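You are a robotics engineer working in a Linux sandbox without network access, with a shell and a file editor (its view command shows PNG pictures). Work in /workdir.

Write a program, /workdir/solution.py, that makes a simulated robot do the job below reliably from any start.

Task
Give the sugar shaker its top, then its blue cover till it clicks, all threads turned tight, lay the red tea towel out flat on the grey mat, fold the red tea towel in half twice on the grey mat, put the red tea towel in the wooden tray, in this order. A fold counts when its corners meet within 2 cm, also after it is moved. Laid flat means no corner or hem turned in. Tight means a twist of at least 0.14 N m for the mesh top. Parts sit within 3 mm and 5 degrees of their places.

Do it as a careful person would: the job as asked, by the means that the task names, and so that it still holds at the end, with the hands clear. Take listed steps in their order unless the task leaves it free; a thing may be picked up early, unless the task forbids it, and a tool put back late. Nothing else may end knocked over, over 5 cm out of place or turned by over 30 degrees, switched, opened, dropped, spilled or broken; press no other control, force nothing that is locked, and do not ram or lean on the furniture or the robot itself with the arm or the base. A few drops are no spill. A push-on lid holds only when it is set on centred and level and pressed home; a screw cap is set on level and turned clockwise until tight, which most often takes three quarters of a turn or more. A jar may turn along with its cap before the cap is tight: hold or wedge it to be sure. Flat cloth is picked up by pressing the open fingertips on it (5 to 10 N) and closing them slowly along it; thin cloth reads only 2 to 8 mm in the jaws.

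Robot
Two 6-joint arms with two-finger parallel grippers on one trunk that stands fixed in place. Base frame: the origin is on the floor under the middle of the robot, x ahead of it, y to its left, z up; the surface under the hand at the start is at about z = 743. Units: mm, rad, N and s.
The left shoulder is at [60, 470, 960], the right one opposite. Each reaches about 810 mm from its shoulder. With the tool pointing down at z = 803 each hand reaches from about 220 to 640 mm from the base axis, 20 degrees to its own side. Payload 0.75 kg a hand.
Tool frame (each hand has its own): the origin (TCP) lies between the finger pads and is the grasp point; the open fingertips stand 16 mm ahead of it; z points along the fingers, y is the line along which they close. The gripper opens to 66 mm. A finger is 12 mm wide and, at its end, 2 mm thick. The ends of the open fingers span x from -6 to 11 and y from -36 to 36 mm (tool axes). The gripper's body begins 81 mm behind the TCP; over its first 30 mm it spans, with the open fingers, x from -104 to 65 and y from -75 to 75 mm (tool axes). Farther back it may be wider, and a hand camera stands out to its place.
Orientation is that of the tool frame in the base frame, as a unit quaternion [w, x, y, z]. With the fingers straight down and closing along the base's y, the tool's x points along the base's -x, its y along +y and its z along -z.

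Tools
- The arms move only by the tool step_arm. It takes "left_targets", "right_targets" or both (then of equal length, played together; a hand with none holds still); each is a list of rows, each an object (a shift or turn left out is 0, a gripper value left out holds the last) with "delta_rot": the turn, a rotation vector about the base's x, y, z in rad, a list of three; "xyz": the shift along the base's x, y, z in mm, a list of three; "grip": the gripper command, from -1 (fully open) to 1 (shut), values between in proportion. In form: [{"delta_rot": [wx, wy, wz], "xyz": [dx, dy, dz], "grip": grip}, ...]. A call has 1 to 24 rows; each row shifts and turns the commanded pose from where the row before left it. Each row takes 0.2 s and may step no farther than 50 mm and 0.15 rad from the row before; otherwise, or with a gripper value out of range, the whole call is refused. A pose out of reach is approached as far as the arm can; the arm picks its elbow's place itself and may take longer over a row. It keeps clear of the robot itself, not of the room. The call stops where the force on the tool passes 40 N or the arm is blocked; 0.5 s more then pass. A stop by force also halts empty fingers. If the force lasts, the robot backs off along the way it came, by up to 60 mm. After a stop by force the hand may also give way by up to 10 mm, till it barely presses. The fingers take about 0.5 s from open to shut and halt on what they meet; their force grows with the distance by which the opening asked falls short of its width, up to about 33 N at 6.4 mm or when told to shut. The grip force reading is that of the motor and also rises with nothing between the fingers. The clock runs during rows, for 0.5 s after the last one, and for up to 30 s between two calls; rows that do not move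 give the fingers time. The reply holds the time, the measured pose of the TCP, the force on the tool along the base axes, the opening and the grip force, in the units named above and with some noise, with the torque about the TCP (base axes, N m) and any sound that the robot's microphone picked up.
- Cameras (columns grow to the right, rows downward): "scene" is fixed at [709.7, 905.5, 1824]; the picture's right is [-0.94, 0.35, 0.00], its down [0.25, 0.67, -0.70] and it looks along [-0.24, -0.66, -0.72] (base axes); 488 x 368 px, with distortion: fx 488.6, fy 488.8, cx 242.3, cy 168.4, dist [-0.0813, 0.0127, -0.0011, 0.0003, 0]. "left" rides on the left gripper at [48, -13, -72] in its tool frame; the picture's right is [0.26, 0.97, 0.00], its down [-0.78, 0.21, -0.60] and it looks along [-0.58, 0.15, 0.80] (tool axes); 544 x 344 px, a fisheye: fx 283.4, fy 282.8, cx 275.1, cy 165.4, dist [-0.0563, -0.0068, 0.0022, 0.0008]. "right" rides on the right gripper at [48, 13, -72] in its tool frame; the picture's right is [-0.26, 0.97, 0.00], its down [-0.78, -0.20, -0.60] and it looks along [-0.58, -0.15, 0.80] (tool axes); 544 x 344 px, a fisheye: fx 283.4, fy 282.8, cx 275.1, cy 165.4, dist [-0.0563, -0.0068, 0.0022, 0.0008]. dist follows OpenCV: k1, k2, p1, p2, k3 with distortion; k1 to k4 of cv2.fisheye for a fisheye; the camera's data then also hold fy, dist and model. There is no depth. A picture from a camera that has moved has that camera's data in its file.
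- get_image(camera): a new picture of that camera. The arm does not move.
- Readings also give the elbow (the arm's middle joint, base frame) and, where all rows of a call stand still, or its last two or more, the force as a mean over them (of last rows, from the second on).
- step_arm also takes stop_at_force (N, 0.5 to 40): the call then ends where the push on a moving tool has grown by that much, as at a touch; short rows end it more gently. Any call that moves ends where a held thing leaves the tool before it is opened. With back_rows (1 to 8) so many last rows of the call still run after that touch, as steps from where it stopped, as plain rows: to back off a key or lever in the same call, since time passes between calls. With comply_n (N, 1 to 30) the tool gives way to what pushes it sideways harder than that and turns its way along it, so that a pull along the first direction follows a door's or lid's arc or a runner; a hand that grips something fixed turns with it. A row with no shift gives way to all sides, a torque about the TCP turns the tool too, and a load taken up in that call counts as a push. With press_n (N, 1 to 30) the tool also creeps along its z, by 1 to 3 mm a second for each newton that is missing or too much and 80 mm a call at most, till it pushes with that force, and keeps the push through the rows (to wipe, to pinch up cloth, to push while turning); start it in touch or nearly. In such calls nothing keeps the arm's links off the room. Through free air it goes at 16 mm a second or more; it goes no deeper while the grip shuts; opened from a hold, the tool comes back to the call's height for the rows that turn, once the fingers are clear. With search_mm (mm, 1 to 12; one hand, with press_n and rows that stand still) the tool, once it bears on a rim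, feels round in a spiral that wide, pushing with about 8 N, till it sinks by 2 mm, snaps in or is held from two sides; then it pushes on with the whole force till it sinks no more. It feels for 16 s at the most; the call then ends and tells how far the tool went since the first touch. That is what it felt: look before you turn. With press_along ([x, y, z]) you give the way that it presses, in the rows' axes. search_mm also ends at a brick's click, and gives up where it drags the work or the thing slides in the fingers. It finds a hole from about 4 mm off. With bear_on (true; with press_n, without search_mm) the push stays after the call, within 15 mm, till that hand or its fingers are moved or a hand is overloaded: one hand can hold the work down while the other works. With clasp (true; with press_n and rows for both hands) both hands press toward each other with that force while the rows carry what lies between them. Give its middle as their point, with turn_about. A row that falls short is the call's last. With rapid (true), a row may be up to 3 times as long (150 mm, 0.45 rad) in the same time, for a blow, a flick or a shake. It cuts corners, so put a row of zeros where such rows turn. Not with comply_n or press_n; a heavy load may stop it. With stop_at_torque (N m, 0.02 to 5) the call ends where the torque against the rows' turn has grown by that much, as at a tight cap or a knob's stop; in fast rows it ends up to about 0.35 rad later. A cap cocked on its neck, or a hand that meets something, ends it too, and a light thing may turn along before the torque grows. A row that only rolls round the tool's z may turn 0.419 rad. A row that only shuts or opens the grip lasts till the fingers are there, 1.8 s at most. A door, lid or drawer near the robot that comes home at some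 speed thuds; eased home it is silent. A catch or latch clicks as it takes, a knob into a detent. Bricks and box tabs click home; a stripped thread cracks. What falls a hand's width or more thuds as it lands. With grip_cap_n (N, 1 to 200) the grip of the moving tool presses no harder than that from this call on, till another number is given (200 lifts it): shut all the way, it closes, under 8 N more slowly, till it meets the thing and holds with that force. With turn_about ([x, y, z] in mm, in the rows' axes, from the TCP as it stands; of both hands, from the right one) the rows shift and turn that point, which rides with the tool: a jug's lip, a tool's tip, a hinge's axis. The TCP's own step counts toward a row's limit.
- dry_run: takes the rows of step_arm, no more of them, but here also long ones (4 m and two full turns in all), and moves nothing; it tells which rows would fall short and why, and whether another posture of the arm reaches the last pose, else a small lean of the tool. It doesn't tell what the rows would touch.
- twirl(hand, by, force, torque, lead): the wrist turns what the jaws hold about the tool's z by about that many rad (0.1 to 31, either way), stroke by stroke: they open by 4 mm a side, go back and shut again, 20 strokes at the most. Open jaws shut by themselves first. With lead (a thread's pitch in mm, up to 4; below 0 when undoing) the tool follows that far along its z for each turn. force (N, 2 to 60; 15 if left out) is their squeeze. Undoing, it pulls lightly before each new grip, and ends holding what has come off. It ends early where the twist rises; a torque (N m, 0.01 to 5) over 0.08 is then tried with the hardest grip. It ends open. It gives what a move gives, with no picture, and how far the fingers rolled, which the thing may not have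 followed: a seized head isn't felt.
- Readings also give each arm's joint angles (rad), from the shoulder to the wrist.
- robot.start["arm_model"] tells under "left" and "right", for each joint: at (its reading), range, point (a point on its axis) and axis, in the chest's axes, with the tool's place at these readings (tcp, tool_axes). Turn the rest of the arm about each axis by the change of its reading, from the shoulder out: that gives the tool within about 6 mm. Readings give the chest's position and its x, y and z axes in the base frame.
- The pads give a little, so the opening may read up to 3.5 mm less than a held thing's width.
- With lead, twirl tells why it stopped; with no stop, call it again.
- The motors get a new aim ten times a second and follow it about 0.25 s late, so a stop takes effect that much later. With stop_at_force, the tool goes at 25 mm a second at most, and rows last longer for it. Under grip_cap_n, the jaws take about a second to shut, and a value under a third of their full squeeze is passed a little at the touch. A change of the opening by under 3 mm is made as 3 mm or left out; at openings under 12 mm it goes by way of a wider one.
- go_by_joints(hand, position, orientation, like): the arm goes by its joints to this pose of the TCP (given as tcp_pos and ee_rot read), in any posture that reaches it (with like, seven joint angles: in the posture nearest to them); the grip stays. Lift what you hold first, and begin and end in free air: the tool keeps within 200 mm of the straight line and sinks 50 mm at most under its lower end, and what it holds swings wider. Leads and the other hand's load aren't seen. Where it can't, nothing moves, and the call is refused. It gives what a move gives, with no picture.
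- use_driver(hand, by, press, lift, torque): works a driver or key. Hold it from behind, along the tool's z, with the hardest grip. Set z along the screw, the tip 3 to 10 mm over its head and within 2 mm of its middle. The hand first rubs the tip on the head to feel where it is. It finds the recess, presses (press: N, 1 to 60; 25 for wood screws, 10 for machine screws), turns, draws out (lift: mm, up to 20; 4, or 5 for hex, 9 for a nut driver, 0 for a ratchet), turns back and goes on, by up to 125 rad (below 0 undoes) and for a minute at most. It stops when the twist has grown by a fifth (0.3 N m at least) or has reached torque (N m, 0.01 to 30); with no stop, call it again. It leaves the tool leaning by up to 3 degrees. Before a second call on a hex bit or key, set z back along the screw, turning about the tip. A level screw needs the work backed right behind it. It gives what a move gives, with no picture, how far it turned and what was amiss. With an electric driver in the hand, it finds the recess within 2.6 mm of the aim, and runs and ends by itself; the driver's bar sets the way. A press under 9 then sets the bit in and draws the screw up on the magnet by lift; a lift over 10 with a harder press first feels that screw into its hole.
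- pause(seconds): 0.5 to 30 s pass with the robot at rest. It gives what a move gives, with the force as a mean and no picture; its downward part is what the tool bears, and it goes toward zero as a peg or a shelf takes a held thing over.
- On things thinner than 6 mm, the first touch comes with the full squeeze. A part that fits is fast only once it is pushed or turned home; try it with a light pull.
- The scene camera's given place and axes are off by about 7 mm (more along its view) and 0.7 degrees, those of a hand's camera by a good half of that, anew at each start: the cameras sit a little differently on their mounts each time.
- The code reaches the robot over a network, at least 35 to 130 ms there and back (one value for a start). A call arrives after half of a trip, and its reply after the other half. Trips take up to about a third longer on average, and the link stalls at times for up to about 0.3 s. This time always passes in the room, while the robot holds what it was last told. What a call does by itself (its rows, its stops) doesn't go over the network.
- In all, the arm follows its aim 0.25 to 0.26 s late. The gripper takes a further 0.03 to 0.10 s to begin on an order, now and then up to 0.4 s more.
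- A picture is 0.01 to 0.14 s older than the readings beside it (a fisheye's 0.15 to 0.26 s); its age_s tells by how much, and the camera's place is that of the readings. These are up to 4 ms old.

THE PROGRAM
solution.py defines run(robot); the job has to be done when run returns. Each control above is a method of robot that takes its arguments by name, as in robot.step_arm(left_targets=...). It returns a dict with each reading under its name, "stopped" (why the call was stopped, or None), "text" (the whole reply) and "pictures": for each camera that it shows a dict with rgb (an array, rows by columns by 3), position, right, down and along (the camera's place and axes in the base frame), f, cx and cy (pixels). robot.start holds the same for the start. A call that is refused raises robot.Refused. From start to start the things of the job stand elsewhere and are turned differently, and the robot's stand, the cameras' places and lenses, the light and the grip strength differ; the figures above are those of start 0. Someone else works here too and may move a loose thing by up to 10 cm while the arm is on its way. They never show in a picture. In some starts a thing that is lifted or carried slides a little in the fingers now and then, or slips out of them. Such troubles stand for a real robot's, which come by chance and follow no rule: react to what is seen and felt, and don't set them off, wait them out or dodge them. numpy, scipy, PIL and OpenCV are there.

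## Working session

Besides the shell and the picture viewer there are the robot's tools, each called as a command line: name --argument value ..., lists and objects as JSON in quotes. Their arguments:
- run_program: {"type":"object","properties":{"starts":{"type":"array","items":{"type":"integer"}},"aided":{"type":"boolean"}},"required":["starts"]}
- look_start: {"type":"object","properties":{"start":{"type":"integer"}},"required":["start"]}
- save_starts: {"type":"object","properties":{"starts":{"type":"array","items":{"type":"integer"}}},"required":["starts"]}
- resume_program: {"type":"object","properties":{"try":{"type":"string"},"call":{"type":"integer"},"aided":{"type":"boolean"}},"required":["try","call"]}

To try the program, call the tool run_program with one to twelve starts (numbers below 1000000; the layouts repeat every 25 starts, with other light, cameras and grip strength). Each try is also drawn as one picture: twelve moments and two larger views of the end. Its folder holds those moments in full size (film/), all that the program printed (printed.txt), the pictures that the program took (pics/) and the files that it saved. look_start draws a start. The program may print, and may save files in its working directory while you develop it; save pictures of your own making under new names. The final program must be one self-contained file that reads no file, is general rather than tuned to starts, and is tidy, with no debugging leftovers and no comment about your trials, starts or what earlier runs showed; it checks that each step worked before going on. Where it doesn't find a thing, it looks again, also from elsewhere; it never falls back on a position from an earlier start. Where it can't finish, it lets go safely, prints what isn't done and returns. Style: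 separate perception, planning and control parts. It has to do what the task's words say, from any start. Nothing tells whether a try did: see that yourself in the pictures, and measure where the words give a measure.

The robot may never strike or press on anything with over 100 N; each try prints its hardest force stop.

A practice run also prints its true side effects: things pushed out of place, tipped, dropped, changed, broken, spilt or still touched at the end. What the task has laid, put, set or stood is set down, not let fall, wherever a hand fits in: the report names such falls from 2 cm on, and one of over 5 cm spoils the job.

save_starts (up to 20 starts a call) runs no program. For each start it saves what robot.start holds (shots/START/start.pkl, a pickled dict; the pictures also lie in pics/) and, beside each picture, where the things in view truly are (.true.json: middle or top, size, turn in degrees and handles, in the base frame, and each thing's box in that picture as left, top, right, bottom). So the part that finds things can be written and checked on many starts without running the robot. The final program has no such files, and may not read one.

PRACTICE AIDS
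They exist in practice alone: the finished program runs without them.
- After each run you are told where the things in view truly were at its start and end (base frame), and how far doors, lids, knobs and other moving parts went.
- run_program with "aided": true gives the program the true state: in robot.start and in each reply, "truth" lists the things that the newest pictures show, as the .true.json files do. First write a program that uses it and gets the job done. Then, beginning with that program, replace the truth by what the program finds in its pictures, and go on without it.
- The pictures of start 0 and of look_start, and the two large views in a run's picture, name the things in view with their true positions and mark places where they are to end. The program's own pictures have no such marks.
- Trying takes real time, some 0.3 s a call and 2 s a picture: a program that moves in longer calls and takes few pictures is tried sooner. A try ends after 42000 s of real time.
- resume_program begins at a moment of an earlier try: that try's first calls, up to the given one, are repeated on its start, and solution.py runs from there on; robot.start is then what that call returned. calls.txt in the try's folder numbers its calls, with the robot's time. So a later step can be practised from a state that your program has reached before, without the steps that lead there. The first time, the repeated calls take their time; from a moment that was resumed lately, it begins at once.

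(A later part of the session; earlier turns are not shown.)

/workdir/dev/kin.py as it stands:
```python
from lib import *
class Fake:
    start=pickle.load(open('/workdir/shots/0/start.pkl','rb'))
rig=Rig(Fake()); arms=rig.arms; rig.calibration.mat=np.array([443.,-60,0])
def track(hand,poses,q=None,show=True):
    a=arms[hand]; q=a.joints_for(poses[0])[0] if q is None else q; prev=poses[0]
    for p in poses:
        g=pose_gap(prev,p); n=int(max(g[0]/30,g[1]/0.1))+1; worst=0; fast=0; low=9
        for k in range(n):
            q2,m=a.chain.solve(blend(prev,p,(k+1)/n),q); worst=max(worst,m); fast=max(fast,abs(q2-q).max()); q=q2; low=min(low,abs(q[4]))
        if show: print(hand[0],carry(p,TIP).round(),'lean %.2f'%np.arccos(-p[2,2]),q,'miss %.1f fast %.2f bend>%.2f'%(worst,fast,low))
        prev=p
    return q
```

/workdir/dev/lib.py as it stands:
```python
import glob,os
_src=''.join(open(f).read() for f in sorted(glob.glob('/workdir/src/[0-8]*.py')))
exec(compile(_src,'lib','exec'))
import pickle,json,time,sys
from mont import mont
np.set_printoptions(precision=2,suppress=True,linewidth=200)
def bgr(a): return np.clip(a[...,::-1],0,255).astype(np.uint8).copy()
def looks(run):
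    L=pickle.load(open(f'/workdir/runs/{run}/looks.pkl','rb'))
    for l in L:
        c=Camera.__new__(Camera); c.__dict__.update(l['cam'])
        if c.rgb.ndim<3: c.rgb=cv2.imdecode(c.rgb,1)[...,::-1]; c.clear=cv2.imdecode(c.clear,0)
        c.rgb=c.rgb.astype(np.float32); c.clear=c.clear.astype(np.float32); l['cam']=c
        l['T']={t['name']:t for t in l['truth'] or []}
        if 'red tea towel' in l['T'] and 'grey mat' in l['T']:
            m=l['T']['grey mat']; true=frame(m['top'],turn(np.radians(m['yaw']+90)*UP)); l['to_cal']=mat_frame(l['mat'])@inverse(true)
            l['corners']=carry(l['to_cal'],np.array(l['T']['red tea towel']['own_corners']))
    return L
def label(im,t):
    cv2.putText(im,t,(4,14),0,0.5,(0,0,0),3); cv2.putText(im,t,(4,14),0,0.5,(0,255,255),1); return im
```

```bash
cd /workdir && cat src/70_spread.py
```

```text
# ======================================================================================
# Planning: spreading the towel
# ======================================================================================

HANG_POINT = np.array([390.0, 0.0, 1310.0])
CATCH_Z = 860.0
FIRST_DROP = 330.0
LONGEST_DROP = 475.0
CATCH_INSET = 20.0
CORNER_OPENING = 44.0
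BEFORE_TABLE = -205.0
MAT_MARGIN = 16.0
DOG_EAR = 10.5
STRETCH_INSET = 22.0
STRETCH_FORCE = 3.0
OVERDRAW = np.array([6.0, 8.0])

# A hold on a corner: the angle from the tool's azimuth to the corner's bisector, how far inside the long and the short
# hem it is, and whether the cloth is pinched up into a ridge.
Hold = collections.namedtuple("Hold", "angle inset ridged")
CAUGHT = Hold(0.0, np.array([13.0, 20.0]), False)


def side_by_side(x, y, z, span, lean):
    return {hand: facing(hand, [x, y + SIDE[hand] * span / 2, z], lean) for hand in HANDS}


def hanging(hand, inward, roll, place=HANG_POINT, lean=1.4):
    """A hand that holds the towel up, rolled so that a corner caught from below hangs out of it unbent."""
    return tip_pose(place, tool_pose(np.zeros(3), -SIDE[hand] * inward, lean, -SIDE[hand] * roll))


def half_hanging(arm, roll, goal):
    """The pose half way between holding the towel from above and hanging it up, half way to the goal."""
    return hanging(arm.hand, 0.8, roll / 2, (arm.tip + goal) / 2, 0.9)


def catch_lowest_corner(rig, holder, roll, drop):
    """Takes the hanging towel's lowest corner edge-on with the free hand; gives its distance from the grip."""
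    catcher, grip = other(holder), HANG_POINT.copy()

    def turns(share):
        return np.radians(10 + 85 * share), np.radians(80 + 40 * share)

    def towel_frame(share):
        return frame(grip, turn(-SIDE[holder] * turns(share)[0] * UP))

    def holder_pose(share):
        return hanging(holder, turns(share)[0], roll * (2 + share) / 3, grip)

    def catching(share, tip, setback):
        pose = facing(catcher, carry(towel_frame(share), tip) + CATCH_INSET * UP, 1.3, turns(share)[1])
        return shifted(pose, -setback * unit(at_height(pose[:3, 2], 0)))

    def watching(share, tip, swing, distance):
        pose = facing(catcher, np.zeros(3), 0.95, turns(share)[1] + swing)
        eye = carry(towel_frame(share), tip) + 50 * UP - distance * unit(at_height(pose[:3, 2], 0))
        return shifted(pose, eye - carry(pose, rig.calibration.seats[catcher][:3, 3]))

    def sightings(tip, stations, distance):
        """Looks from stations (share of the turn, swing round the tip); gives the tip and the sheet's heading."""
        eyes, guesses, widths = [], [], []
        for share, swing in stations:
            for further in (0.0, 50.0):
                aim = at_height(np.clip(tip, -70, 70), np.clip(tip[2] - further, -LONGEST_DROP - 15, -200))
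                carry_cloth(rig, {holder: holder_pose(share), catcher: watching(share, aim, swing, distance + further)},
                            [holder], rest=6)
                camera, to_towel = rig.look(catcher, hide_arms=False), inverse(towel_frame(share))
                found = lowest_tip(camera, at_height(carry(towel_frame(share), aim), grip[2]))
                if found is not None:
                    eyes.append(carry(to_towel, camera.position))
                    guesses.append(carry(to_towel, found[0]))
                    widths.append(found[1] / length(found[0] - camera.position))
                    tip = meeting_point(eyes, guesses)
                    break
        if len(eyes) < 2 or length(tip[:2]) > 200 or not 150 < -tip[2] < LONGEST_DROP + 50:
            raise Failure("the hanging towel's lowest corner was not seen")
        return tip, sheet_heading([heading(tip - eye) for eye in eyes], np.array(widths) * length(tip - np.array(eyes)))

    rig.hold_still([catcher], [OPEN])
    tip, sheet = sightings(-drop * UP, [(share, 0.0) for share in (0.9, 0.5, 0.1)], 270.0)
    share = min(np.linspace(0, 1, 21), key=lambda share: abs(np.sin(SIDE[holder] * sum(turns(share)) - sheet)))
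    grip[2] = np.clip(CATCH_Z - tip[2], grip[2] - 100, grip[2])
    while share > 0.5 and not rig.arms[catcher].reaches(watching(share, tip, 0.0, 230.0)):
        share -= 0.05
    swing = 0.38 if share < 0.42 and rig.arms[catcher].reaches(watching(share, tip, 0.38, 250.0)) else -0.38
    for _ in range(3):
        carry_cloth(rig, {holder: holder_pose(share), catcher: watching(share, tip, swing, 250.0)}, [holder], rest=4)
        tip = sightings(tip, [(share, swing), (share, 0.0)], 230.0)[0]
        rig.move({catcher: catching(share, tip, 110.0)})
        rig.settle({catcher: [catching(share, tip, 70.0), catching(share, tip, -18.0)]}, tolerance=4.0, speed=120.0)
        rig.hold_still([catcher], [SHUT])
        if holds_cloth(rig.arms[catcher]):
            rig.arms[catcher].hold = CAUGHT
            return length(tip)
        rig.hold_still([catcher], [OPEN])
        rig.move({catcher: catching(share, tip, 110.0)})
    raise Failure("the hanging towel's lowest corner was missed")


def bring_level(rig, holder, roll, span):
    """Brings both hands, each with its corner, to the same height."""
    catcher, level = other(holder), side_by_side(HANG_POINT[0], 0.0, 1100.0, 0.75 * span, 0.3)
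    carry_cloth(rig, through({holder: half_hanging(rig.arms[holder], roll, level[holder][:3, 3]),
                              catcher: blend(rig.arms[catcher].pose, level[catcher], 0.5)}, level), HANDS)


def hand_over(rig, holder, roll):
    """Leaves the towel to the other hand, which hangs it up."""
    taker, aside = other(holder), facing(holder, [HANG_POINT[0], SIDE[holder] * 300, 1080], 0.6)
    rig.hold_still([holder], [OPEN])
    carry_cloth(rig, {holder: aside}, [taker])
    carry_cloth(rig, {taker: [half_hanging(rig.arms[taker], roll, HANG_POINT), hanging(taker, 1.5, roll)]}, [taker])


def holding_corner(arm, tip, inward):
    """The pose in which a held corner points along a level direction into the towel."""
    return arm.leaned(tip, tool_pose(np.zeros(3), heading(inward) - arm.hold.angle))


def pinch_corners(rig, end, corners):
    """Pinches corners of the far (end 1) or near (-1) long hem along that hem, while the inner fingers stay put."""
    poses, shifts = {}, {}
    for hand, corner in corners.items():
        hem, side = (level_direction(heading(corner.inward) + sign * end * SIDE[hand] * np.pi / 4) for sign in (1, -1))
        poses[hand] = pinch_pose(rig.arms[hand], corner.tip + (9 * side + (5 + CORNER_OPENING / 2) * hem)[:2], heading(hem))
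        shifts[hand] = CORNER_OPENING / 2 * hem
    if not pinch(rig, poses, CORNER_OPENING, shifts=shifts):
        return False
    for hand, corner in corners.items():
        azimuth = heading(poses[hand][:3, 1]) - np.pi / 2
        rig.arms[hand].hold = Hold(heading(corner.inward) - azimuth, np.array([11.0, CORNER_OPENING + 5]), True)
    return True


def take_corner(rig, hand, corner, ends=(1, 1, 1)):
    """Pinches a corner after a close look at it; the ends say along which of its hems each try closes."""
    for end in ends:
        corner = ClothMap(look_down(rig, {hand: corner.tip + 30 * corner.inward}, 200.0)).corner(corner.tip, corner.inward)
        if pinch_corners(rig, end, {hand: corner}):
            return
    raise Failure("the fingers closed without the towel")


def lift_towel(rig, cloth):
    """Picks the towel up, a heap by its middle and else by a corner, and hangs it up; gives the hand and the drop."""
    hand, drop = nearest_hand(rig, cloth.centre), FIRST_DROP
    retire(rig, [other(hand)])
    cloth = ClothMap(cloth.cameras + look_twice(rig, hand, cloth.centre, 320.0), MAT_Z + 10)
    if cloth.share < 0.04:
        raise Failure("the towel is not where it was seen")
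    if cloth.share > 0.48 or not pinch(rig, {hand: pinch_inside(cloth, rig.arms[hand], 44.0)}, 44.0):
        hand, corner = min(itertools.product(HANDS, cloth.corners().values()),
                           key=lambda pair: pair[1].bluntness + ((rig.arms[pair[0]].distance(pair[1].tip) - 420) / 50) ** 2)
        retire(rig, [other(hand)])
        take_corner(rig, hand, corner, (1, -1, 1))
        drop = LONGEST_DROP
    arm = rig.arms[hand]
    carry_cloth(rig, {hand: [lifted(rig, [hand], 130.0)[hand],
                             facing(hand, at_height((arm.tip + HANG_POINT) / 2, 1150.0), 1.0, 1.2),
                             hanging(hand, 1.5, 0.0)]}, [hand])
    return hand, drop


def lay_diagonal(rig, span):
    """Draws the towel by its taut diagonal onto the mat, so that both free corners show; the hands keep hold."""
    x, y = rig.calibration.mat[0] - MAT_SIZE[0] / 2 + MAT_MARGIN, max(rig.calibration.mat[1], 0.0)

    def station(x, height):
        return {hand: holding_corner(arm, [x, y + SIDE[hand] * (span - 4) / 2, MAT_Z + height], [0, -SIDE[hand]])
                for hand, arm in rig.arms.items()}

    carry_cloth(rig, through(station(450.0, 320.0), station(600.0, 275.0)), HANDS, rest=2)
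    carry_cloth(rig, through(station(570.0, 235.0), station(x + 60, 40.0), station(x, 14.0)), HANDS, speed=140.0, rest=2)


def flaps(camera, grips):
    """Of a towel doubled between two grips: the free end of each hand's long hem, and how surely its flap is on top."""
    long, short = TOWEL_SIZE[::-1] ** 2 / length(TOWEL_SIZE)
    ends, scores = {}, dict.fromkeys(HANDS, 0.0)
    for hand in HANDS:
        along = unit(grips[other(hand)] - grips[hand])
        across = SIDE[hand] * np.array([-along[1], along[0]])
        held = grips[hand] - CATCH_INSET * along
        try:
            ends[hand] = ClothMap([camera]).corner(held + long * along + 0.92 * np.sqrt(long * short) * across,
                                                   -across - 0.2 * along, 90.0)
        except Failure:
            continue
        hem = ends[hand].tip - held
        scores[hand] = stripes_along(camera, held + 0.28 * hem, held + 0.68 * hem, -SIDE[hand] * unit([-hem[1], hem[0]]))
    return ends, scores


def take_upper_flap(rig, favoured):
    """Moves one hand from the laid diagonal to the free corner on top; gives the other hand and whether it worked."""
    grips = {hand: arm.tip[:2] for hand, arm in rig.arms.items()}
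    scores = flaps(rig.look("scene"), grips)[1]
    keeper = max(HANDS, key=lambda hand: scores[hand] + 0.1 * (hand == favoured))
    free = other(keeper)
    let_go(rig, [free], 44.0)
    ends, scores = flaps(look_down(rig, {free: (grips[free] + grips[keeper]) / 2 + [110.0, 0.0]}, 300.0)[0], grips)
    if keeper not in ends or scores[keeper] < scores[free]:
        return keeper, False
    take_corner(rig, free, ends[keeper])
    return keeper, True


def take_long_hem(rig, holder, drop):
    """Changes hands at the hanging towel's lowest corner till a diagonal is held, and from it gets a long hem."""
    roll, favoured = 0.0, None
    for count in range(7):
        span = catch_lowest_corner(rig, holder, roll, drop)
        bring_level(rig, holder, roll, span)
        holder = other(holder)
        if count and span > TOWEL_SIZE[1] + 30:
            lay_diagonal(rig, min(span, LONGEST_DROP) - CATCH_INSET)
            holder, taken = take_upper_flap(rig, favoured)
            if taken:
                return
            favoured = other(holder)
            carry_cloth(rig, lifted(rig, [holder], 200.0), [holder])
        roll, drop = 3.0, LONGEST_DROP
        hand_over(rig, other(holder), roll)
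    raise Failure("no long hem of the towel was caught")


def towel_place(rig):
    """The frame of the spread towel's middle: on the mat, as near to the robot's middle as its margin lets it."""
    slack, mat = (MAT_SIZE - TOWEL_SIZE) / 2 - MAT_MARGIN, mat_frame(rig.calibration.mat)
    return mat @ frame([-slack[0], np.clip(-mat[1, 3], -slack[1], slack[1]), 0.0])


def lay_by_hem(rig, end):
    """Hangs the towel up by the held hem and draws it out flat: by the far hem over the table's edge, or by the near one."""
    place, finish = towel_place(rig), end * TOWEL_SIZE[0] / 2

    def station(x, height):
        return {hand: holding_corner(arm, carry(place, [x - end * arm.hold.inset[0],
                                                        SIDE[hand] * (TOWEL_SIZE[1] / 2 - arm.hold.inset[1]), height]),
                                     [-end, -SIDE[hand]])
                for hand, arm in rig.arms.items()}

    carry_cloth(rig, through(lifted(rig, HANDS, 70.0), station(-20.0, 230.0), station(-20.0, 310.0)), HANDS)
    if end > 0:
        route = [(BEFORE_TABLE + 12, 300.0), (BEFORE_TABLE + 12, 70.0), (BEFORE_TABLE + 120, 50.0)]
    else:
        route = [(min(220.0, 650.0 - place[0, 3]), 285.0), (125.0, 245.0), (40.0, 185.0)]
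    carry_cloth(rig, through(*[station(*point) for point in route + [(finish - 30 * end, 35.0), (finish, 12.0)]]), HANDS,
                speed=140.0)
    rig.settle(station(finish, 4.0), tolerance=3.0, speed=60.0)
    rig.hold_still(HANDS, [grip_for(12.0)])
    slide_fingers(rig, {hand: arm.hold.ridged * SIDE[hand] * CORNER_OPENING / 2 * place[:3, 1] for hand, arm in rig.arms.items()},
                  12.0, CORNER_OPENING + 4, 2.0, 8)
    rig.move(lifted(rig, HANDS, 80.0), speed=120.0)


def find_towel(rig):
    """A rough map of the towel: by the scene camera, or else by the hands' cameras."""
    retire(rig, HANDS)
    for y in (None, 420.0, 200.0):
        cameras = ([rig.look("scene")] if y is None else
                   look_down(rig, {hand: np.array([470.0, SIDE[hand] * y]) for hand in HANDS}, 380.0))
        try:
            cloth = ClothMap(cameras, MAT_Z + 15)
        except Failure:
            continue
        if cloth.share > 0.07:
            return cloth
    raise Failure("the red towel was not found")


def survey(rig, place, *stations):
    """Maps the towel from above; each station gives a point of the place's frame for each hand that looks."""
    rise(rig, list(stations[0]), 860.0)
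    return ClothMap([camera for station in stations for camera in
                     look_down(rig, {hand: carry(place, [*point, 0.0]) for hand, point in station.items()}, 230.0)])


def bluntest(corners):
    return max(corner.bluntness for corner in corners.values())


def lies_flat(rig, cloth, corners):
    """Whether the towel fills its whole rectangle, and that on the mat."""
    place, miss = fit_rectangle(corners, TOWEL_SIZE)
    tips = carry(inverse(mat_frame(rig.calibration.mat)), [at_height(corner.tip, MAT_Z) for corner in corners.values()])
    return (miss < 7.5 and bluntest(corners) < DOG_EAR and cloth.dent(place, TOWEL_SIZE) < 10.5
            and np.all(np.abs(tips[:, :2]) < MAT_SIZE / 2 + 12))


def hem_flaws(corners):
    """For both long hems: how much is missing of their length and of their corners."""
    return {end: abs(size - TOWEL_SIZE[1]) + max(corners[end, hand].bluntness for hand in HANDS)
            for end, size in zip((1, -1), side_lengths(corners)[1])}


def stretch_diagonal(rig, corners):
    """Draws the ends of the slacker diagonal apart under the fingertips."""
    end = min((1, -1), key=lambda end: length(corners[end, "left"].tip - corners[-end, "right"].tip))
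    place, poses, shifts = blend(fit_rectangle(corners, TOWEL_SIZE)[0], towel_place(rig), 0.25), {}, {}
    for hand, arm in rig.arms.items():
        corner, signs = corners[end * SIDE[hand], hand], np.array([end, 1.0]) * SIDE[hand]
        point = at_height(corner.tip + STRETCH_INSET * corner.inward, MAT_Z + 3)
        poses[hand] = arm.leaned(point, upright(arm, point))
        shifts[hand] = carry(place, [*signs * (TOWEL_SIZE / 2 + OVERDRAW), 0.0]) - at_height(corner.tip, MAT_Z)
    touch_down(rig, poses, 0.0, STRETCH_FORCE)
    slide_fingers(rig, shifts, 0.0, 0.0, STRETCH_FORCE)
    rig.move(lifted(rig, HANDS, 80.0), speed=120.0)


def smooth_towel(rig):
    """Stretches the opened towel, or lays it anew by its better hem, till it is flat; gives its corners, or None."""
    end, lays, pulls = 1, 0, 0
    while True:
        cloth = survey(rig, towel_place(rig), *({hand: (x, SIDE[hand] * y) for hand in HANDS} for x, y in ((115, 185), (-125, 165))))
        corners = cloth.corners()
        if lies_flat(rig, cloth, corners):
            return corners
        if pulls < (3 if bluntest(corners) < DOG_EAR else 1) and fit_rectangle(corners, TOWEL_SIZE)[1] < 30:
            stretch_diagonal(rig, corners)
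            pulls += 1
            continue
        flaws = hem_flaws(corners)
        end = end if flaws[end] + 8 < flaws[-end] else -end
        if lays == 3 or flaws[end] > 45:
            return None
        lays, pulls = lays + 1, 0
        if pinch_corners(rig, end, {hand: corners[end, hand] for hand in HANDS}):
            lay_by_hem(rig, end)


def spread_towel(rig):
    """Lays the towel out flat on the mat; gives its corners."""
    for count in range(3):
        cloth = find_towel(rig)
        if count or cloth.share < 0.8 or length(cloth.centre - towel_place(rig)[:2, 3]) > 60:
            take_long_hem(rig, *lift_towel(rig, cloth))
            lay_by_hem(rig, 1)
        corners = smooth_towel(rig)
        if corners is not None:
            return corners
    raise Failure("the towel did not come to lie flat")


def put_towel_down(rig):
    """Lays the towel on the mat if a hand holds it up, lets go and takes the hands away."""
    idle, arm = sorted(rig.arms.values(), key=lambda arm: (holds_cloth(arm), arm.tip[2]))
    hand, place = arm.hand, towel_place(rig)
    rig.hold_still([idle.hand], [OPEN])
    retire(rig, [idle.hand])
    if holds_cloth(arm) and arm.tip[2] > MAT_Z + 30:
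        rise(rig, [hand], 1100.0)
        rig.roll(hand, -arm.joints[5])
        route = [at_height(place[:3, 3] * [0.9, 0, 0], 1100.0), carry(place, [0.0, SIDE[hand] * 160, 15.0])]
        rig.move({hand: [arm.leaned(point, upright(arm, point)) for point in route]}, speed=170.0)
    rig.hold_still([hand], [OPEN])
    retire(rig, HANDS)
```

```bash
cd /workdir && cat src/74_fold.py src/90_run.py dev/harness.py dev/hooks.py dev/hooks2.py dev/full.py dev/x9.py dev/z3.py dev/z2.py
```

```text
# ======================================================================================
# Planning: folding the towel and putting it away
# ======================================================================================

PACKET_SIZE = np.array([136.0, 203.0])
HEM_INSET = 13.0
CREASE_DEPTH = 22.0
SWING_LEAN = 0.5

# The second fold, as legs of angles round the crease's middle (degrees), heights, and reaches beyond its half length.
SWING = (((-90, 60, -3), (-88, 135, -3), (-60, 140, -3), (-25, 130, -3)),
         ((10, 115, -3), (45, 105, -3), (65, 85, 4), (77, 48, 10)))
SWING_END = (90, 10, 18)

# The way of the packet's folded corner in the tray's frame, as legs of places and courses (degrees); the packet trails
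# behind it and so turns along the tray.
SLED = (((-95, 150, 70, -100), (-112, -30, 70, -95)),
        ((-88, -108, 70, -82), (-20, -122, 62, -65), (35, -98, 48, -48), (62, -70, 25, -40)))
SLED_END = (75, -58, 8, -36)


def tilted(azimuth, tilt, lean=0.0):
    """A tool's axes that close across the azimuth, lean toward it and are tilted to its left."""
    return turn(tilt * level_direction(azimuth)) @ tool_pose(np.zeros(3), azimuth, lean)[:3, :3]


def gripping(arm, tip, azimuth, tilt=0.0, least_lean=0.0):
    """The tilted pose with the fingertips at a point that leans no more than the reach asks."""
    for lean in np.arange(least_lean, 1.2, 0.05):
        pose = tip_pose(tip, tilted(azimuth, tilt, lean))
        if arm.reaches(pose) and arm.reaches(shifted(pose, 20 * UP)):
            return pose
    raise Failure("the towel lies out of reach")


def release_crease(rig, hand, outward):
    arm = rig.arms[hand]
    rig.hold_still([hand], [grip_for(arm.opening + 12)])
    rig.move({hand: arm.leaned(arm.tip + 70 * UP + 25 * outward, arm.pose)}, speed=80.0)


def fold_lengthwise(rig, corners):
    """Lifts the flat towel by the middles of its short hems and lays it down doubled; the hands keep hold."""
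    place, poses = towel_place(rig), {}
    leans = {"left": 0.0, "right": SWING_LEAN}
    for hand, arm in rig.arms.items():
        far, near = corners[1, hand].tip, corners[-1, hand].tip
        azimuth = heading(far - near) - np.pi / 2
        middle = at_height((far + near) / 2, MAT_Z + 2) + SIDE[hand] * HEM_INSET * level_direction(azimuth)
        poses[hand] = gripping(arm, middle, azimuth, 0.0, leans[hand])
    rig.move({"right": [shifted(tool_pose(poses["right"][:3, 3], azimuth), 120 * UP) for azimuth in (0.0, -np.pi / 2)]})
    if not pinch(rig, poses, 46.0):
        raise Failure("the fingers closed without the towel")
    span = length(rig.arms["left"].tip - rig.arms["right"].tip)
    shift = min(rig.calibration.mat[1] - 25, -110.0) - place[1, 3]

    def station(x, height, tilt=0.0):
        floors = {"left": 0.0, "right": 50.0 * (place[1, 3] + shift < rig.calibration.mat[1] - 60)}
        return {hand: gripping(arm, carry(place, [x, shift + SIDE[hand] * span / 2, max(height, floors[hand])]),
                               heading(-place[:3, 1]), tilt * (hand == "left"), leans[hand]) for hand, arm in rig.arms.items()}

    carry_cloth(rig, through(lifted(rig, HANDS, 58.0), station(25.0, 160.0), station(95.0, 150.0)), HANDS, speed=120.0, rest=3)
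    carry_cloth(rig, through(station(50.0, 118.0), station(5.0, 85.0), station(-35.0, 50.0, 0.2), station(-80.0, 18.0, 0.4)),
                HANDS, speed=100.0)
    rig.settle(station(-100.0, 8.0, 0.4), speed=80.0, tolerance=3.0)


def pin_end(rig, pivot, radius):
    """Holds the strip's left end down by its hem, near its free corners."""
    arm, (across, along) = rig.arms["left"], pivot[:3, :2].T
    expected = carry(pivot, [PACKET_SIZE[0] + 10, radius + HEM_INSET, 0.0])
    corner = ClothMap(look_down(rig, {arm.hand: expected - 30 * across}, 190.0)).corner(expected, -across - along)
    if length(corner.tip - expected[:2]) > 20:
        raise Failure("the first fold did not come out square")
    pose = gripping(arm, at_height(corner.tip, MAT_Z + 6) - 28 * across - 12 * along, heading(-along) - 0.4, 0.0, 0.7)
    rig.move({arm.hand: shifted(pose, 50 * UP)}, grip=SHUT)
    rig.settle({arm.hand: shifted(pose, 12 * UP)}, tolerance=2.0, speed=100.0)
    rig.move({arm.hand: pose}, speed=50.0)
    rig.hold_still([arm.hand], [None] * 3, press_n=4.0, press_along=DOWN, bear_on=True)


def fold_across(rig):
    """Swings the right end of the crease round the crease's middle onto its left end; gives the packet's frame."""
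    arm = rig.arms["right"]
    start, goal = (at_height(rig.arms[hand].tip, MAT_Z) for hand in ("right", "left"))
    pivot = frame((start + goal) / 2, turn((heading(goal - start) - np.pi / 2) * UP))
    pivot = shifted(pivot, -CREASE_DEPTH * pivot[:3, 0])
    radius = length(goal - start) / 2
    release_crease(rig, "left", -pivot[:3, 0])
    pin_end(rig, pivot, radius)

    def station(angle, height, beyond):
        azimuth = heading(pivot[:3, 0]) + np.radians(angle)
        side = np.clip(-(angle + 40) / 45, -1, 1)
        tip = (pivot[:3, 3] + np.sqrt((radius + beyond) ** 2 - height ** 2) * level_direction(azimuth)
               + side * CREASE_DEPTH * level_direction(azimuth + np.pi / 2) + height * UP)
        return {arm.hand: gripping(arm, tip, azimuth, -0.4 * np.clip(angle / 60, 0, 1), SWING_LEAN)}

    for leg in SWING:
        carry_cloth(rig, through(*[station(*point) for point in leg]), [arm.hand], speed=110.0)
    pin = rig.arms["left"].pose
    rig.move({"left": [shifted(pin, 15 * UP + 15 * LEFT), shifted(pin, 50 * UP + 70 * LEFT)]}, speed=100.0)
    rig.settle(station(*SWING_END), tolerance=2.0, speed=50.0)
    release_crease(rig, arm.hand, -pivot[:3, 0])
    retire(rig, ["left"])
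    return pivot @ frame([*PACKET_SIZE / 2, 0.0])


def packet_corners(rig, place):
    """The corners of the twice folded towel, which has to lie square in the given frame."""
    corners = survey(rig, place, {"right": (0, -60)}, {"right": (0, 60)}).corners()
    sides = np.array(sorted(side_lengths(corners), key=np.mean))
    if np.abs(sides - PACKET_SIZE[:, None]).max() > 30:
        raise Failure("the folded towel does not lie square")
    return corners


def find_tray(rig, hint=None):
    """The tray's frame, from close by."""
    hand = "right"
    tray = spot_tray([rig.look("scene")], 5.0) if hint is None else hint
    targets = [] if tray is None else [tray[:3, 3]]
    for target in targets + [np.array([x, -450.0, TABLE_Z]) for x in (420.0, 600.0)]:
        for _ in range(3):
            tray = spot_tray(look_twice(rig, hand, target, 330.0), 3.0)
            if tray is None:
                break
            if length((tray[:3, 3] - target)[:2]) < 45:
                return tray
            target = tray[:3, 3]
    raise Failure("the wooden tray was not found")


def shovel_corner(rig, arm, tip, inward):
    """Pushes one finger under a folded corner and clamps all its layers on that finger."""
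    hand, shares = arm.hand, np.linspace(0, 1, 11)
    openings, poses = 44.0 - 40.0 * shares, []
    for share, opening in zip(shares, openings):
        pose = gripping(arm, at_height(tip, MAT_Z + 1) + (37 * share - 5) * inward, heading(inward) - np.pi / 2, 0.2 + 0.3 * share ** 2)
        poses.append(shifted(pose, opening / 2 * pose[:3, 1]))
    rig.move({hand: shifted(poses[0], 50 * UP)}, grip=grip_for(openings[0]))
    rig.settle({hand: shifted(poses[0], 14 * UP)}, tolerance=2.0, speed=120.0)
    rig.move({hand: poses[0]}, speed=60.0)
    rig.hold_still([hand], [None] * 3, press_n=6.0, press_along=DOWN)
    rows = [{"xyz": (after - before)[:3, 3].tolist(), "delta_rot": turn_vector(after[:3, :3] @ before[:3, :3].T).tolist(),
             "grip": grip_for(opening)} for before, after, opening in zip(poses, poses[1:], openings[1:])]
    rig.send({hand: rows + [{"xyz": [0.0, 0.0, 0.0], "grip": SHUT}] * 2}, press_n=6.0, press_along=DOWN)
    rig.hold_still([hand], [None, None])


def put_in_tray(rig, corners):
    """Takes the packet by its folded corner and draws it over the tray's rim; gives the tray's frame."""
    arm, tray = rig.arms["right"], find_tray(rig)
    tip = corners[-1, "right"].tip
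    shovel_corner(rig, arm, tip, level_direction(heading(corners[1, "left"].tip - tip)))
    if not holds_cloth(arm):
        raise Failure("the fingers did not get the corner of the folded towel")

    def station(x, y, height, course):
        return {arm.hand: arm.leaned(carry(tray, [x, y, height]), tilted(heading(tray[:3, 0]) + np.radians(course + 90), 0.5))}

    carry_cloth(rig, {arm.hand: shifted(arm.pose, 40 * UP - 20 * LEFT)}, [arm.hand], speed=110.0)
    for leg in SLED:
        carry_cloth(rig, through(*[station(*point) for point in leg]), [arm.hand], speed=110.0)
    rig.settle(station(*SLED_END), tolerance=3.0, speed=50.0)
    outward = tray[:3, :3] @ level_direction(np.radians(SLED_END[3]))
    rig.move({arm.hand: shifted(arm.pose, 8 * UP + 4 * outward)}, speed=15.0, grip=grip_for(36.0), rest=1)
    rig.move({arm.hand: [arm.leaned(arm.tip + shift, arm.pose) for shift in (8 * UP + 12 * outward, 80 * UP + 25 * outward)]},
             speed=80.0)
    return tray


def check_tray(rig, tray):
    """Looks whether the packet lies square and within the tray's rim."""
    tray = find_tray(rig, tray)
    corners = packet_corners(rig, tray @ frame(np.zeros(3), turn(np.pi / 2 * UP)))
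    tips = carry(inverse(tray), [at_height(corner.tip, TRAY_FLOOR_Z) for corner in corners.values()])
    if np.any(np.abs(tips[:, :2]) > TRAY_SIZE / 2 + 5):
        raise Failure("the folded towel does not lie within the tray")


def fold_and_store(rig):
    fold_lengthwise(rig, spread_towel(rig))
    corners = packet_corners(rig, fold_across(rig))
    check_tray(rig, put_in_tray(rig, corners))


# ======================================================================================
# The job
# ======================================================================================

def run(robot):
    rig = Rig(robot)
    steps = [("get ready", lambda: persist(rig, lambda count: calibrate(rig), 2)),
             ("give the sugar shaker its top and its cover", lambda: assemble_shaker(rig)),
             ("lay out and fold the red tea towel and put it in the tray",
              lambda: persist(rig, lambda count: fold_and_store(rig), 8, put_towel_down))]
    try:
        while steps:
            steps[0][1]()
            del steps[0]
        retire(rig, HANDS)
    except Failure as failure:
        print("Stopped:", failure)
    for name, _ in steps:
        print("Not done:", name)

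# ---------------------------------------------------------------- development harness
import pickle, time, traceback, os, sys
np.set_printoptions(precision=1, suppress=True, linewidth=200)
LOOKS = []
LOGF = open('log.txt', 'w')
STATE = {'truth': None, 'calls': 0, 't': 0.0}
def print(*a): note('>> PRINT', *a)
def note(*a):
    LOGF.write(' '.join(map(str, (f"[{STATE['calls']} {STATE['t']:.0f}s]", *a))) + '\n'); LOGF.flush()
def thing(name):
    return [t for t in STATE['truth'] if t['name'] == name][0]
def brief():
    out = []
    for t in STATE['truth'] or []:
        if t['name'] == 'red tea towel':
            out.append(f"towel own {np.array(t['own_corners']).astype(int).tolist()} top {t['top_z']} open {t['lies_open']}")
        elif t['name'] in ('shaker can', 'mesh top', 'blue cover'):
            out.append(f"{t['name'].split()[1]} {np.array(t['centre']).astype(int).tolist()} y{t['yaw']:.0f} t{t['tilt']}")
    return ' | '.join(out)
class Spy:
    def __init__(self, robot):
        self._r = robot; self.start = robot.start; self.Refused = robot.Refused
        STATE['truth'] = robot.start.get('truth')
    def __getattr__(self, name):
        f = getattr(self._r, name)
        def call(**kw):
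            t0 = time.time()
            r = f(**kw)
            STATE['calls'] += 1; STATE['t'] = r.get('time_s', STATE['t'])
            if r.get('truth'):
                old = {t['name']: t for t in STATE['truth'] or []}; old.update({t['name']: t for t in r['truth']}); STATE['truth'] = list(old.values())
            if name != 'get_image':
                extra = [l for l in r['text'].split('\n') if not l.startswith(('time_s', 'left_', 'right_', 'chest', 'left joints', 'right joints'))]
                opts = {k: v for k, v in kw.items() if not k.endswith('targets')}
                hands = [h for h in HANDS if h + '_targets' in kw or kw.get('hand') == h or name == 'pause']
                note('   .', name, opts or '', [len(kw[k]) for k in kw if k.endswith('targets')], f'{time.time()-t0:.1f}s', *[f"{h[0]} p{r[h+'_tcp_pos']} F{r[h+'_wrist_force']} M{r[h+'_moment']} w{r[h+'_grip_width']} g{r[h+'_grasp_force']}" for h in hands if h+'_tcp_pos' in r], *extra, r['stopped'] and 'STOP:' + r['stopped'] or '')
            return r
        return call
def caller():
    f = sys._getframe(2)
    while f.f_code.co_name.startswith('<') or f.f_code.co_name in ('look_down', 'look_twice', 'g'): f = f.f_back
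    return f.f_code.co_name
_look = Rig.look
def _logged_look(self, name, **kw):
    c = _look(self, name, **kw)
    d = copy.copy(c).__dict__.copy(); d['rgb'] = cv2.imencode('.jpg', c.rgb.astype(np.uint8)[..., ::-1], [1, 96, cv2.IMWRITE_JPEG_SAMPLING_FACTOR, cv2.IMWRITE_JPEG_SAMPLING_FACTOR_444])[1]; d['clear'] = cv2.imencode('.png', (c.clear > 0.5).astype(np.uint8))[1]
    LOOKS.append(dict(name=name, cam=d, truth=STATE['truth'], call=STATE['calls'], tag=STATE.get('tag') or caller(), mat=self.calibration.mat.copy(),
                      poses={h: a.pose for h, a in self.arms.items()}, opening={h: a.opening for h, a in self.arms.items()}))
    note('look', len(LOOKS) - 1, name, LOOKS[-1]['tag'], brief())
    return c
Rig.look = _logged_look
def snap(rig, tag, *names):
    STATE['tag'] = tag
    out = [rig.look(n) for n in names]
    STATE['tag'] = ''
    return out
def save_cal(rig):
    c = rig.calibration
    pickle.dump(dict(start={k: v for k, v in rig.robot.start.items() if k != 'pictures'} | {'pictures': {k: dict(v) for k, v in rig.robot.start['pictures'].items()}},
                     offsets=c.offsets, mounts=c.mounts, mat=c.mat), open('cal.pkl', 'wb'))
    note('cal', c.mat, c.offsets['left'] * 1000, c.offsets['right'] * 1000, c.mounts['left'][:3], c.mounts['right'][:3])
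def resumed(robot, folder):
    d = pickle.load(open(f'/workdir/runs/{folder}/cal.pkl', 'rb'))
    robot.start = d['start']; rig = Rig(robot); c = rig.calibration
    c.offsets, c.mounts, c.mat = d['offsets'], d['mounts'], d['mat']
    rig.pause()
    for a in rig.arms.values():
        _, axes, points = a.chain.links(a.joints)
        a.lead = np.clip(-np.array([0.008, 0.0125, 0.009, 0, 0.02, 0]) * np.r_[np.cross(axes[:3], points[4] - points[:3]) @ a.force / 1000, axes[3:] @ a.moment], -0.025, 0.025)
    save_cal(rig)
    return rig
def run(robot):
    try:
        experiment(Spy(robot))
    except BaseException as e:
        note(traceback.format_exc()); sys.stdout.write('EXC ' + repr(e)[:200] + '\n')
    finally:
        pickle.dump(LOOKS, open('looks.pkl', 'wb'))
def variant():
    import re
    return int(re.search(r'start(\d+)', os.getcwd()).group(1))
RIG = []
def to_cal(points):
    m = thing('grey mat'); true = frame(m['top'], turn(np.radians(m['yaw'] + 90) * UP))
    return carry(mat_frame(RIG[-1].calibration.mat) @ inverse(true), points)
_init = Rig.__init__
def _kept(self, robot): _init(self, robot); RIG.append(self)
Rig.__init__ = _kept
def corners():
    return to_cal(np.array(thing('red tea towel')['own_corners'], float))
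def cs(): return corners().astype(int).tolist()
def hook(name, after=None):
    f = globals()[name]
    def g(*a, **k):
        try:
            r = f(*a, **k)
        except Failure as e:
            note('>> <', name, 'FAILED', e); raise
        note('>> <', name, after(r, *a) if after else '')
        return r
    globals()[name] = g
def grips(rig, look=True):
    if look and STATE['truth']: snap(rig, 'truth', 'scene')
    out = []
    for h, a in rig.arms.items():
        if a.opening < 30:
            d = length(corners() - a.tip) if STATE['truth'] else np.zeros(1)
            out.append(f"{h[0]}:w{a.opening} tip{a.tip.astype(int)} c{d.argmin()}@{d.min():.0f}")
    return ' '.join(out)
def run_number():
    import re
    return int(re.search(r'/(\d+)_[^/]*$', os.getcwd()).group(1))
def tell(rig, tag, *cams):
    snap(rig, tag, *(cams or ('scene',)))
    t = thing('red tea towel')
    note('>>', tag, cs(), 'top', t['top_z'], 'open', t['lies_open'], grips(rig, False))
def named_corners():
    c = corners(); m = c.mean(0)
    return {(f, h): int(np.argmax((c - m)[:, 0] * (1 if f == 'far' else -1) + (c - m)[:, 1] * SIDE[h])) for f in ('far', 'near') for h in HANDS}
V = open('/workdir/dev/variant').read().split()
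def spread4():
    c = corners(); return max(length(a - b) for a in c for b in c).round(1)
def pairs():
    c = corners(); return (c[0] - c[1]).round().tolist(), (c[3] - c[2]).round().tolist()
def sides():
    c = corners(); return length(c - np.roll(c, -1, 0)).round().astype(int).tolist()
def finger_pose(point, axes, opening):
    s = -np.sign(axes[2, 1]) or 1.0
    return frame(np.asarray(point, float) - axes[:3, :3] @ (TIP + [0, s * opening / 2, 0]), axes[:3, :3])
hook("pinch", lambda r, rig, poses, *a: f"{r} aim {[carry(p, TIP).astype(int) for p in poses.values()]} lean {[round(float(np.arccos(-p[2,2])),2) for p in poses.values()]} {grips(rig)}")
hook('catch_lowest_corner', lambda r, rig, *a: f"span {r:.0f} {grips(rig)}")
hook('stretch_diagonal')
hook('lay_by_hem', lambda r, rig, end: end)
def ctext(c): return [(k.tip.round().astype(int).tolist(), round(float(k.bluntness))) for k in c.values()]
def truth_line():
    if not STATE['truth']: return ''
    t = thing('red tea towel'); return f"TRUE {cs()} {sides()} top {t['top_z']} open {t['lies_open']} spread {spread4()}"
_corners = ClothMap.corners
def _logged_corners(self):
    c = _corners(self)
    place, miss = fit_rectangle(c, TOWEL_SIZE)
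    extra = f"miss {miss:.0f} dent {self.dent(place, TOWEL_SIZE):.0f}" if self.share > 0.7 else ''
    note('>> SURVEY', extra, [round(float(k.bluntness)) for k in c.values()], [x.round().tolist() for x in side_lengths(c)], truth_line()); return c
ClothMap.corners = _logged_corners
hook('flaps', lambda r, cam, *a: f"{ {h: round(float(v), 2) for h, v in r[1].items()} }")
hook('smooth_towel', lambda r, *a: 'FLAT' if r else 'gave up')
hook('fold_lengthwise', lambda r, rig, *a: (STATE['truth'] and snap(rig, 'strip', 'scene'), 'STRIP ' + truth_line())[1])
hook('pin_end', lambda r, rig, *a: (STATE['truth'] and snap(rig, 'pin', 'left'), str(rig.arms['left'].tip.round()) + truth_line())[1])
hook('shovel_corner', lambda r, rig, *a: (STATE['truth'] and snap(rig, 'shovel', 'right'), f"w{rig.arms['right'].opening} " + truth_line())[1])
hook('find_tray', lambda r, rig, *a: f"{r[:2, 3]} {np.degrees(heading(r[:3, 0])):.0f}" + (f" true {to_cal(np.array(thing('wooden tray')['centre'], float))[:2]} {thing('wooden tray')['yaw'] + 90:.0f}" if STATE['truth'] else ''))
hook('check_tray', lambda *a: 'DONE')
hook('put_towel_down')
_note = Rig.note
def _limited(self, reply):
    if STATE['t'] > LIMIT: raise KeyboardInterrupt('time')
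    return _note(self, reply)
Rig.note = _limited
LIMIT = 1000
_calibrate = calibrate
def calibrate(rig): _calibrate(rig); save_cal(rig)
for _n in ('move_part', 'screw_on_top', 'click_on_cover', 'assemble_shaker'): hook(_n)
hook('screwing_stroke', lambda r, rig, hand, seat: f"{r[1]} j5 {rig.arms[hand].joints[5]:.2f} M {rig.arms[hand].moment[2]}")
exec(open('/workdir/src/90_run.py').read().replace('def run(', 'def experiment('))
LIMIT = 520
def experiment(robot):
    rig = Rig(robot); calibrate(rig); save_cal(rig)
    persist(rig, lambda count: fold_and_store(rig), 8, put_towel_down)
    retire(rig, HANDS)
LIMIT = 330
def stage(rig, tag):
    for h, a in rig.arms.items():
        if a.hold is CAUGHT and holds_cloth(a):
            snap(rig, tag, h); c = corners(); k = length(c - a.tip).argmin()
            note('>> STAGE', tag, h[0], a.opening, (carry(inverse(a.pose), c[k]) - TIP).round().astype(int).tolist())
hook('catch_lowest_corner', lambda r, rig, *a: stage(rig, 's0'))
hook('bring_level', lambda r, rig, *a: stage(rig, 's1'))
hook('lay_diagonal', lambda r, rig, *a: stage(rig, 's2'))
_hs = Rig.hold_still
def _staged(self, hands, grips_, **k):
    last = sys._getframe(1).f_code.co_name == 'lay_by_hem'
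    if last: stage(self, 's4')
    r = _hs(self, hands, grips_, **k)
    if last: stage(self, 's5')
    return r
Rig.hold_still = _staged
_cc = carry_cloth
def carry_cloth(rig, goals, holding, speed=170.0, **k):
    _cc(rig, goals, holding, speed, **k)
    if sys._getframe(1).f_code.co_name == 'lay_by_hem' and speed == 170.0: stage(rig, 's3')
def experiment(robot):
    rig = Rig(robot); calibrate(rig); save_cal(rig)
    take_long_hem(rig, *lift_towel(rig, find_towel(rig)))
    lay_by_hem(rig, 1)
    snap(rig, 's6', *[h for h, a in rig.arms.items() if a.hold is CAUGHT])
    survey(rig, towel_place(rig), *({hand: (x, SIDE[hand] * y) for hand in HANDS} for x, y in ((115, 185), (-125, 165)))).corners()
LIMIT = 1e9
def experiment(robot):
    rig = resumed(robot, f'057_start{variant()}')
    snap(rig, 'truth', 'scene')
    fold_lengthwise(rig, smooth_towel(rig))
    c = packet_corners(rig, fold_across(rig))
    check_tray(rig, put_in_tray(rig, c))
    retire(rig, HANDS)
```

```bash
cd /workdir && ls runs | tail -70 | tr '\n' ' '; cat dev/g.sh dev/b.sh; for r in 057 061; do dev/g.sh $r 'flaps|catch_lowest' 130; done 2>&1 | cut -c1-150 | head -150
```

```text
040_start2 040_start3 040_start4 040_start5 040_start6 040_start7 040_start8 041_start0 041_start1 041_start11 041_start13 041_start14 041_start2 041_start3 041_start4 041_start5 041_start6 041_start7 041_start8 042_start11 043_start11 044_start11 045_start11 046_start11 047_start11 048_start11 049_start8 050_start8 051_start8 052_start8 053_start11 054_start11 055_start11 056_start11 057_start12 057_start13 057_start15 057_start16 057_start17 057_start19 057_start2 057_start21 057_start22 057_start24 057_start5 057_start9 058_start2 059_start24 060_start100 060_start101 060_start103 060_start104 060_start106 060_start107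 060_start108 060_start110 060_start111 060_start113 060_start114 060_start123 061_start125 061_start126 061_start127 061_start128 061_start129 061_start130 061_start131 061_start132 061_start133 061_start134 #!/bin/bash
# g.sh run pattern
cd /workdir; grep -E "${2:->>|closed|capped|Error|STOP|reach|FAIL}" runs/$1/log.txt | sed 's/np.float64//g; s/array//g; s/\.0\b//g' | cut -c1-${3:-260}
#!/bin/bash
# brief log: b.sh run starts...
r=$1; shift
for s in "$@"; do echo "== $s"; /workdir/dev/g.sh ${r}_start$s '>>|STOP' 600 | grep -vE "note\(|lay_diagonal|flaps|put_towel_down|FAILED" | sed -E 's/>> //; s/< //; s/catch_lowest_corner/catch/; s/aim .*lean \[[^]]*\] //; s/tip\[[^]]*\] //g; s/TRUE \[\[.*\]\] \[/[/; s/step_arm .*STOP:stopped in row [0-9]+/STOP/; s/PRINT Setback: /!! /; s/, /,/g; s/^\[([0-9]+) [0-9]+s\]/\1/' | cut -c1-${W:-130}; done
grep: runs/057/log.txt: No such file or directory
grep: runs/061/log.txt: No such file or directory
```

```bash
cd /workdir && for d in runs/057_* runs/060_* runs/061_*; do echo "== $d $(grep -E '>> < (flaps|catch_lowest)' $d/log.txt | head -4 | sed -E 's/np.float64//g; s/>> < //; s/catch_lowest_corner span/C/; s/tip\[[^]]*\] //g; s/w[0-9.]+ //g; s/ [0-9]+s\]/]/' | tr '\n' ' ')"; done | cut -c1-230; cat dev/k4.py | head -30
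```

```text
== runs/057_start12 [59] C 334 l:c2@84 r:c0@22 [81] C 483 l:c2@25 r:c0@17 [86] flaps {'left': 0.26, 'right': 0.45} [90] flaps {'left': 0.0, 'right': 0.38} 
== runs/057_start13 [59] C 327 l:c2@85 r:c0@28 [81] C 484 l:c2@27 r:c0@26 [86] flaps {'left': 0.41, 'right': 0.05} [90] flaps {'left': 0.51, 'right': 0.04} 
== runs/057_start15 [58] C 319 l:c2@66 r:c0@40 [80] C 475 l:c2@31 r:c0@33 [85] flaps {'left': 0.02, 'right': 0.34} [89] flaps {'left': 0.14, 'right': 0.34} 
== runs/057_start16 [59] C 297 l:c2@61 r:c0@40 [81] C 450 l:c2@32 r:c0@43 [86] flaps {'left': 0.07, 'right': 0.3} [90] flaps {'left': 0.03, 'right': 0.34} 
== runs/057_start17 [58] C 318 l:c2@58 r:c0@30 [82] C 484 l:c2@22 r:c0@35 [124] C 247 l:c3@122 r:c1@23 [146] C 479 l:c3@31 r:c1@22 
== runs/057_start19 [59] C 295 l:c2@119 r:c0@24 [82] C 477 l:c2@28 r:c0@23 [87] flaps {'left': 0.04, 'right': 0.45} [91] flaps {'left': 0.02, 'right': 0.38} 
== runs/057_start2 [60] C 307 l:c2@73 r:c0@29 [82] C 482 l:c2@29 r:c0@25 [87] flaps {'left': 0.46, 'right': 0.01} [91] flaps {'left': 0.43, 'right': 0.02} 
== runs/057_start21 [59] C 320 l:c2@41 r:c0@48 [91] C 469 l:c2@27 r:c0@46 [96] flaps {'left': 0.0, 'right': 0.26} [100] flaps {'left': 0.03, 'right': 0.4} 
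== runs/057_start22 [58] C 277 l:c2@96 r:c0@28 [80] C 480 l:c2@28 r:c0@24 [85] flaps {'left': 0.51, 'right': 0.04} [89] flaps {'left': 0.43, 'right': 0.02} 
== runs/057_start24 [59] C 334 l:c2@77 r:c0@30 [81] C 467 l:c2@21 r:c0@24 [86] flaps {'left': 0.37, 'right': 0.15} [90] flaps {'left': 0.47, 'right': 0.21} 
== runs/057_start5 [59] C 316 l:c2@41 r:c0@23 [81] C 480 l:c2@29 r:c0@21 [86] flaps {'left': 0.42, 'right': 0.05} [90] flaps {'left': 0.37, 'right': 0.02} 
== runs/057_start9 [58] C 305 l:c2@70 r:c0@22 [80] C 491 l:c2@24 r:c0@19 [85] flaps {'left': 0.4, 'right': 0.02} [89] flaps {'left': 0.38, 'right': 0.03} 
== runs/060_start100 [236] C 337 l:c2@83 r:c0@29 [258] C 481 l:c2@24 r:c0@21 [263] flaps {'left': 0.0, 'right': 0.45} [267] flaps {'left': 0.0, 'right': 0.48} 
== runs/060_start101 [258] C 330 l:c2@66 r:c0@23 [290] C 481 l:c2@20 r:c0@17 [295] flaps {'left': 0.43, 'right': 0.0} [299] flaps {'left': 0.4, 'right': 0.04} 
== runs/060_start103 
== runs/060_start104 [273] C 321 l:c2@90 r:c0@37 [295] C 472 l:c2@24 r:c0@31 [300] flaps {'left': 0.0, 'right': 0.17} [304] flaps {'left': 0.0, 'right': 0.24} 
== runs/060_start106 [243] C 324 l:c2@65 r:c0@23 [290] C 278 l:c0@31 r:c3@23 [312] C 471 l:c1@19 r:c3@24 [317] flaps {'left': 0.0, 'right': 0.0} 
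== runs/060_start107 [232] C 313 l:c2@41 r:c0@24 [254] C 486 l:c2@25 r:c0@18 [259] flaps {'left': 0.49, 'right': 0.04} [263] flaps {'left': 0.4, 'right': 0.05} 
== runs/060_start108 [230] C 323 l:c2@57 r:c0@32 [252] C 483 l:c2@23 r:c0@33 [257] flaps {'left': 0.44, 'right': 0.02} [261] flaps {'left': 0.42, 'right': 0.04} 
== runs/060_start110 [260] C 314 l:c2@62 r:c0@26 [282] C 476 l:c2@22 r:c0@22 [287] flaps {'left': 0.44, 'right': 0.02} [291] flaps {'left': 0.46, 'right': 0.03} 
== runs/060_start111 [242] C 336 l:c2@73 r:c0@39 [264] C 465 l:c2@21 r:c0@27 [269] flaps {'left': 0.03, 'right': 0.24} [273] flaps {'left': 0.09, 'right': 0.19} 
== runs/060_start113 [311] C 319 l:c2@66 r:c0@23 [333] C 485 l:c2@32 r:c0@17 [338] flaps {'left': 0.0, 'right': 0.53} [342] flaps {'left': 0.06, 'right': 0.38} 
== runs/060_start114 
== runs/060_start123 [233] C 314 l:c2@63 r:c0@28 [255] C 465 l:c2@31 r:c0@24 [260] flaps {'left': 0.0, 'right': 0.0} [264] flaps {'left': 0.0, 'right': 0.42} 
== runs/061_start125 [59] C 322 l:c2@69 r:c0@35 [60] catch_lowest_corner None [94] C 469 l:c2@41 r:c0@35 [96] catch_lowest_corner None 
== runs/061_start126 [59] C 308 l:c2@68 r:c0@36 [60] catch_lowest_corner None [84] C 469 l:c2@32 r:c0@28 [86] catch_lowest_corner None 
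== runs/061_start127 [61] C 305 l:c2@93 r:c0@22 [62] catch_lowest_corner None [96] C 481 l:c2@15 r:c0@17 [98] catch_lowest_corner None 
== runs/061_start128 [58] C 338 l:c2@89 r:c0@43 [59] catch_lowest_corner None [83] C 483 l:c2@34 r:c0@42 [85] catch_lowest_corner None 
== runs/061_start129 [58] C 310 l:c2@70 r:c0@26 [59] catch_lowest_corner None [83] C 480 l:c2@27 r:c0@21 [85] catch_lowest_corner None 
== runs/061_start130 [59] C 314 l:c2@86 r:c0@22 [60] catch_lowest_corner None [84] C 475 l:c2@23 r:c0@15 [86] catch_lowest_corner None 
== runs/061_start131 [68] C 318 l:c2@81 r:c0@22 [69] catch_lowest_corner None [93] C 481 l:c2@27 r:c0@19 [95] catch_lowest_corner None 
== runs/061_start132 [58] C 324 l:c2@82 r:c0@35 [59] catch_lowest_corner None [83] C 466 l:c2@36 r:c0@32 [85] catch_lowest_corner None 
== runs/061_start133 [58] C 322 l:c2@71 r:c0@27 [59] catch_lowest_corner None 
== runs/061_start134 [58] C 340 l:c2@67 r:c0@39 [59] catch_lowest_corner None [83] C 467 l:c2@38 r:c0@37 [85] catch_lowest_corner None 
from kin import *
import types
# offline dry run: perfect tracking, reports misses
def fake_move(self,goals,speed=200.,grip=None,rest=0,**o):
    for h,g in goals.items():
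        a=self.arms[h]; P=[a.pose]+(g if isinstance(g,list) else [g]); q=a.joints; worst=0; low=9; fast=0
        for p0,p1 in zip(P,P[1:]):
            gp=pose_gap(p0,p1); n=int(max(gp[0]/30,gp[1]/0.1))+1
            for k in range(n):
                q2,m=a.chain.solve(blend(p0,p1,(k+1)/n),q); fast=max(fast,abs(q2-q).max()); q=q2; worst=max(worst,m); low=min(low,abs(q[4]))
        a.joints=q; a.reading=a.chain.pose(q)
        if worst>1 or fast>0.5 or VERB: print('  ',sys._getframe(2).f_code.co_name,sys._getframe(1).f_code.co_name,h[0],a.tip.round(),'lean %.2f'%np.arccos(-a.pose[2,2]),q,'miss %.0f fast %.2f bend %.2f'%(worst,fast,low))
    return {'stopped':None}
VERB=len(sys.argv)>1
Rig.move=fake_move; Rig.hold_still=lambda *a,**k:None; Rig.send=lambda *a,**k:None
import lib
lib.holds_cloth=lambda a:True
lib.tauten=lambda rig:372.
def put(h,p): a=arms[h]; a.joints=a.joints_for(p)[0]; a.reading=a.chain.pose(a.joints)
if __name__=='__main__':
 for mat in ([443,-60,0],[443,40,0],[493,-110,0]):
  rig.calibration.mat=np.array(mat,float)
  for keeper in HANDS:
    print(mat,keeper)
    for h in HANDS: put(h,side_by_side(390,0,1100,440,0.3)[h]); arms[h].body_side=-1
    lay_diagonal(rig,450.)
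    h=other(keeper); k=arms[keeper].tip; apex=k+[232-28,SIDE[h]*(339-25),0]
    inward=level_direction(-SIDE[h]*np.radians(169))
    rig.move(lifted(rig,[h],80)); rig.move({h:overlooking(rig,h,apex,200.)})
    p=pinch_pose(arms[h],apex,heading(inward)+np.pi/2); print('  pinch lean',np.arccos(-p[2,2])); rig.move({h:p}); arms[h].body_side=np.sign(p[:3,0]@inward)
```

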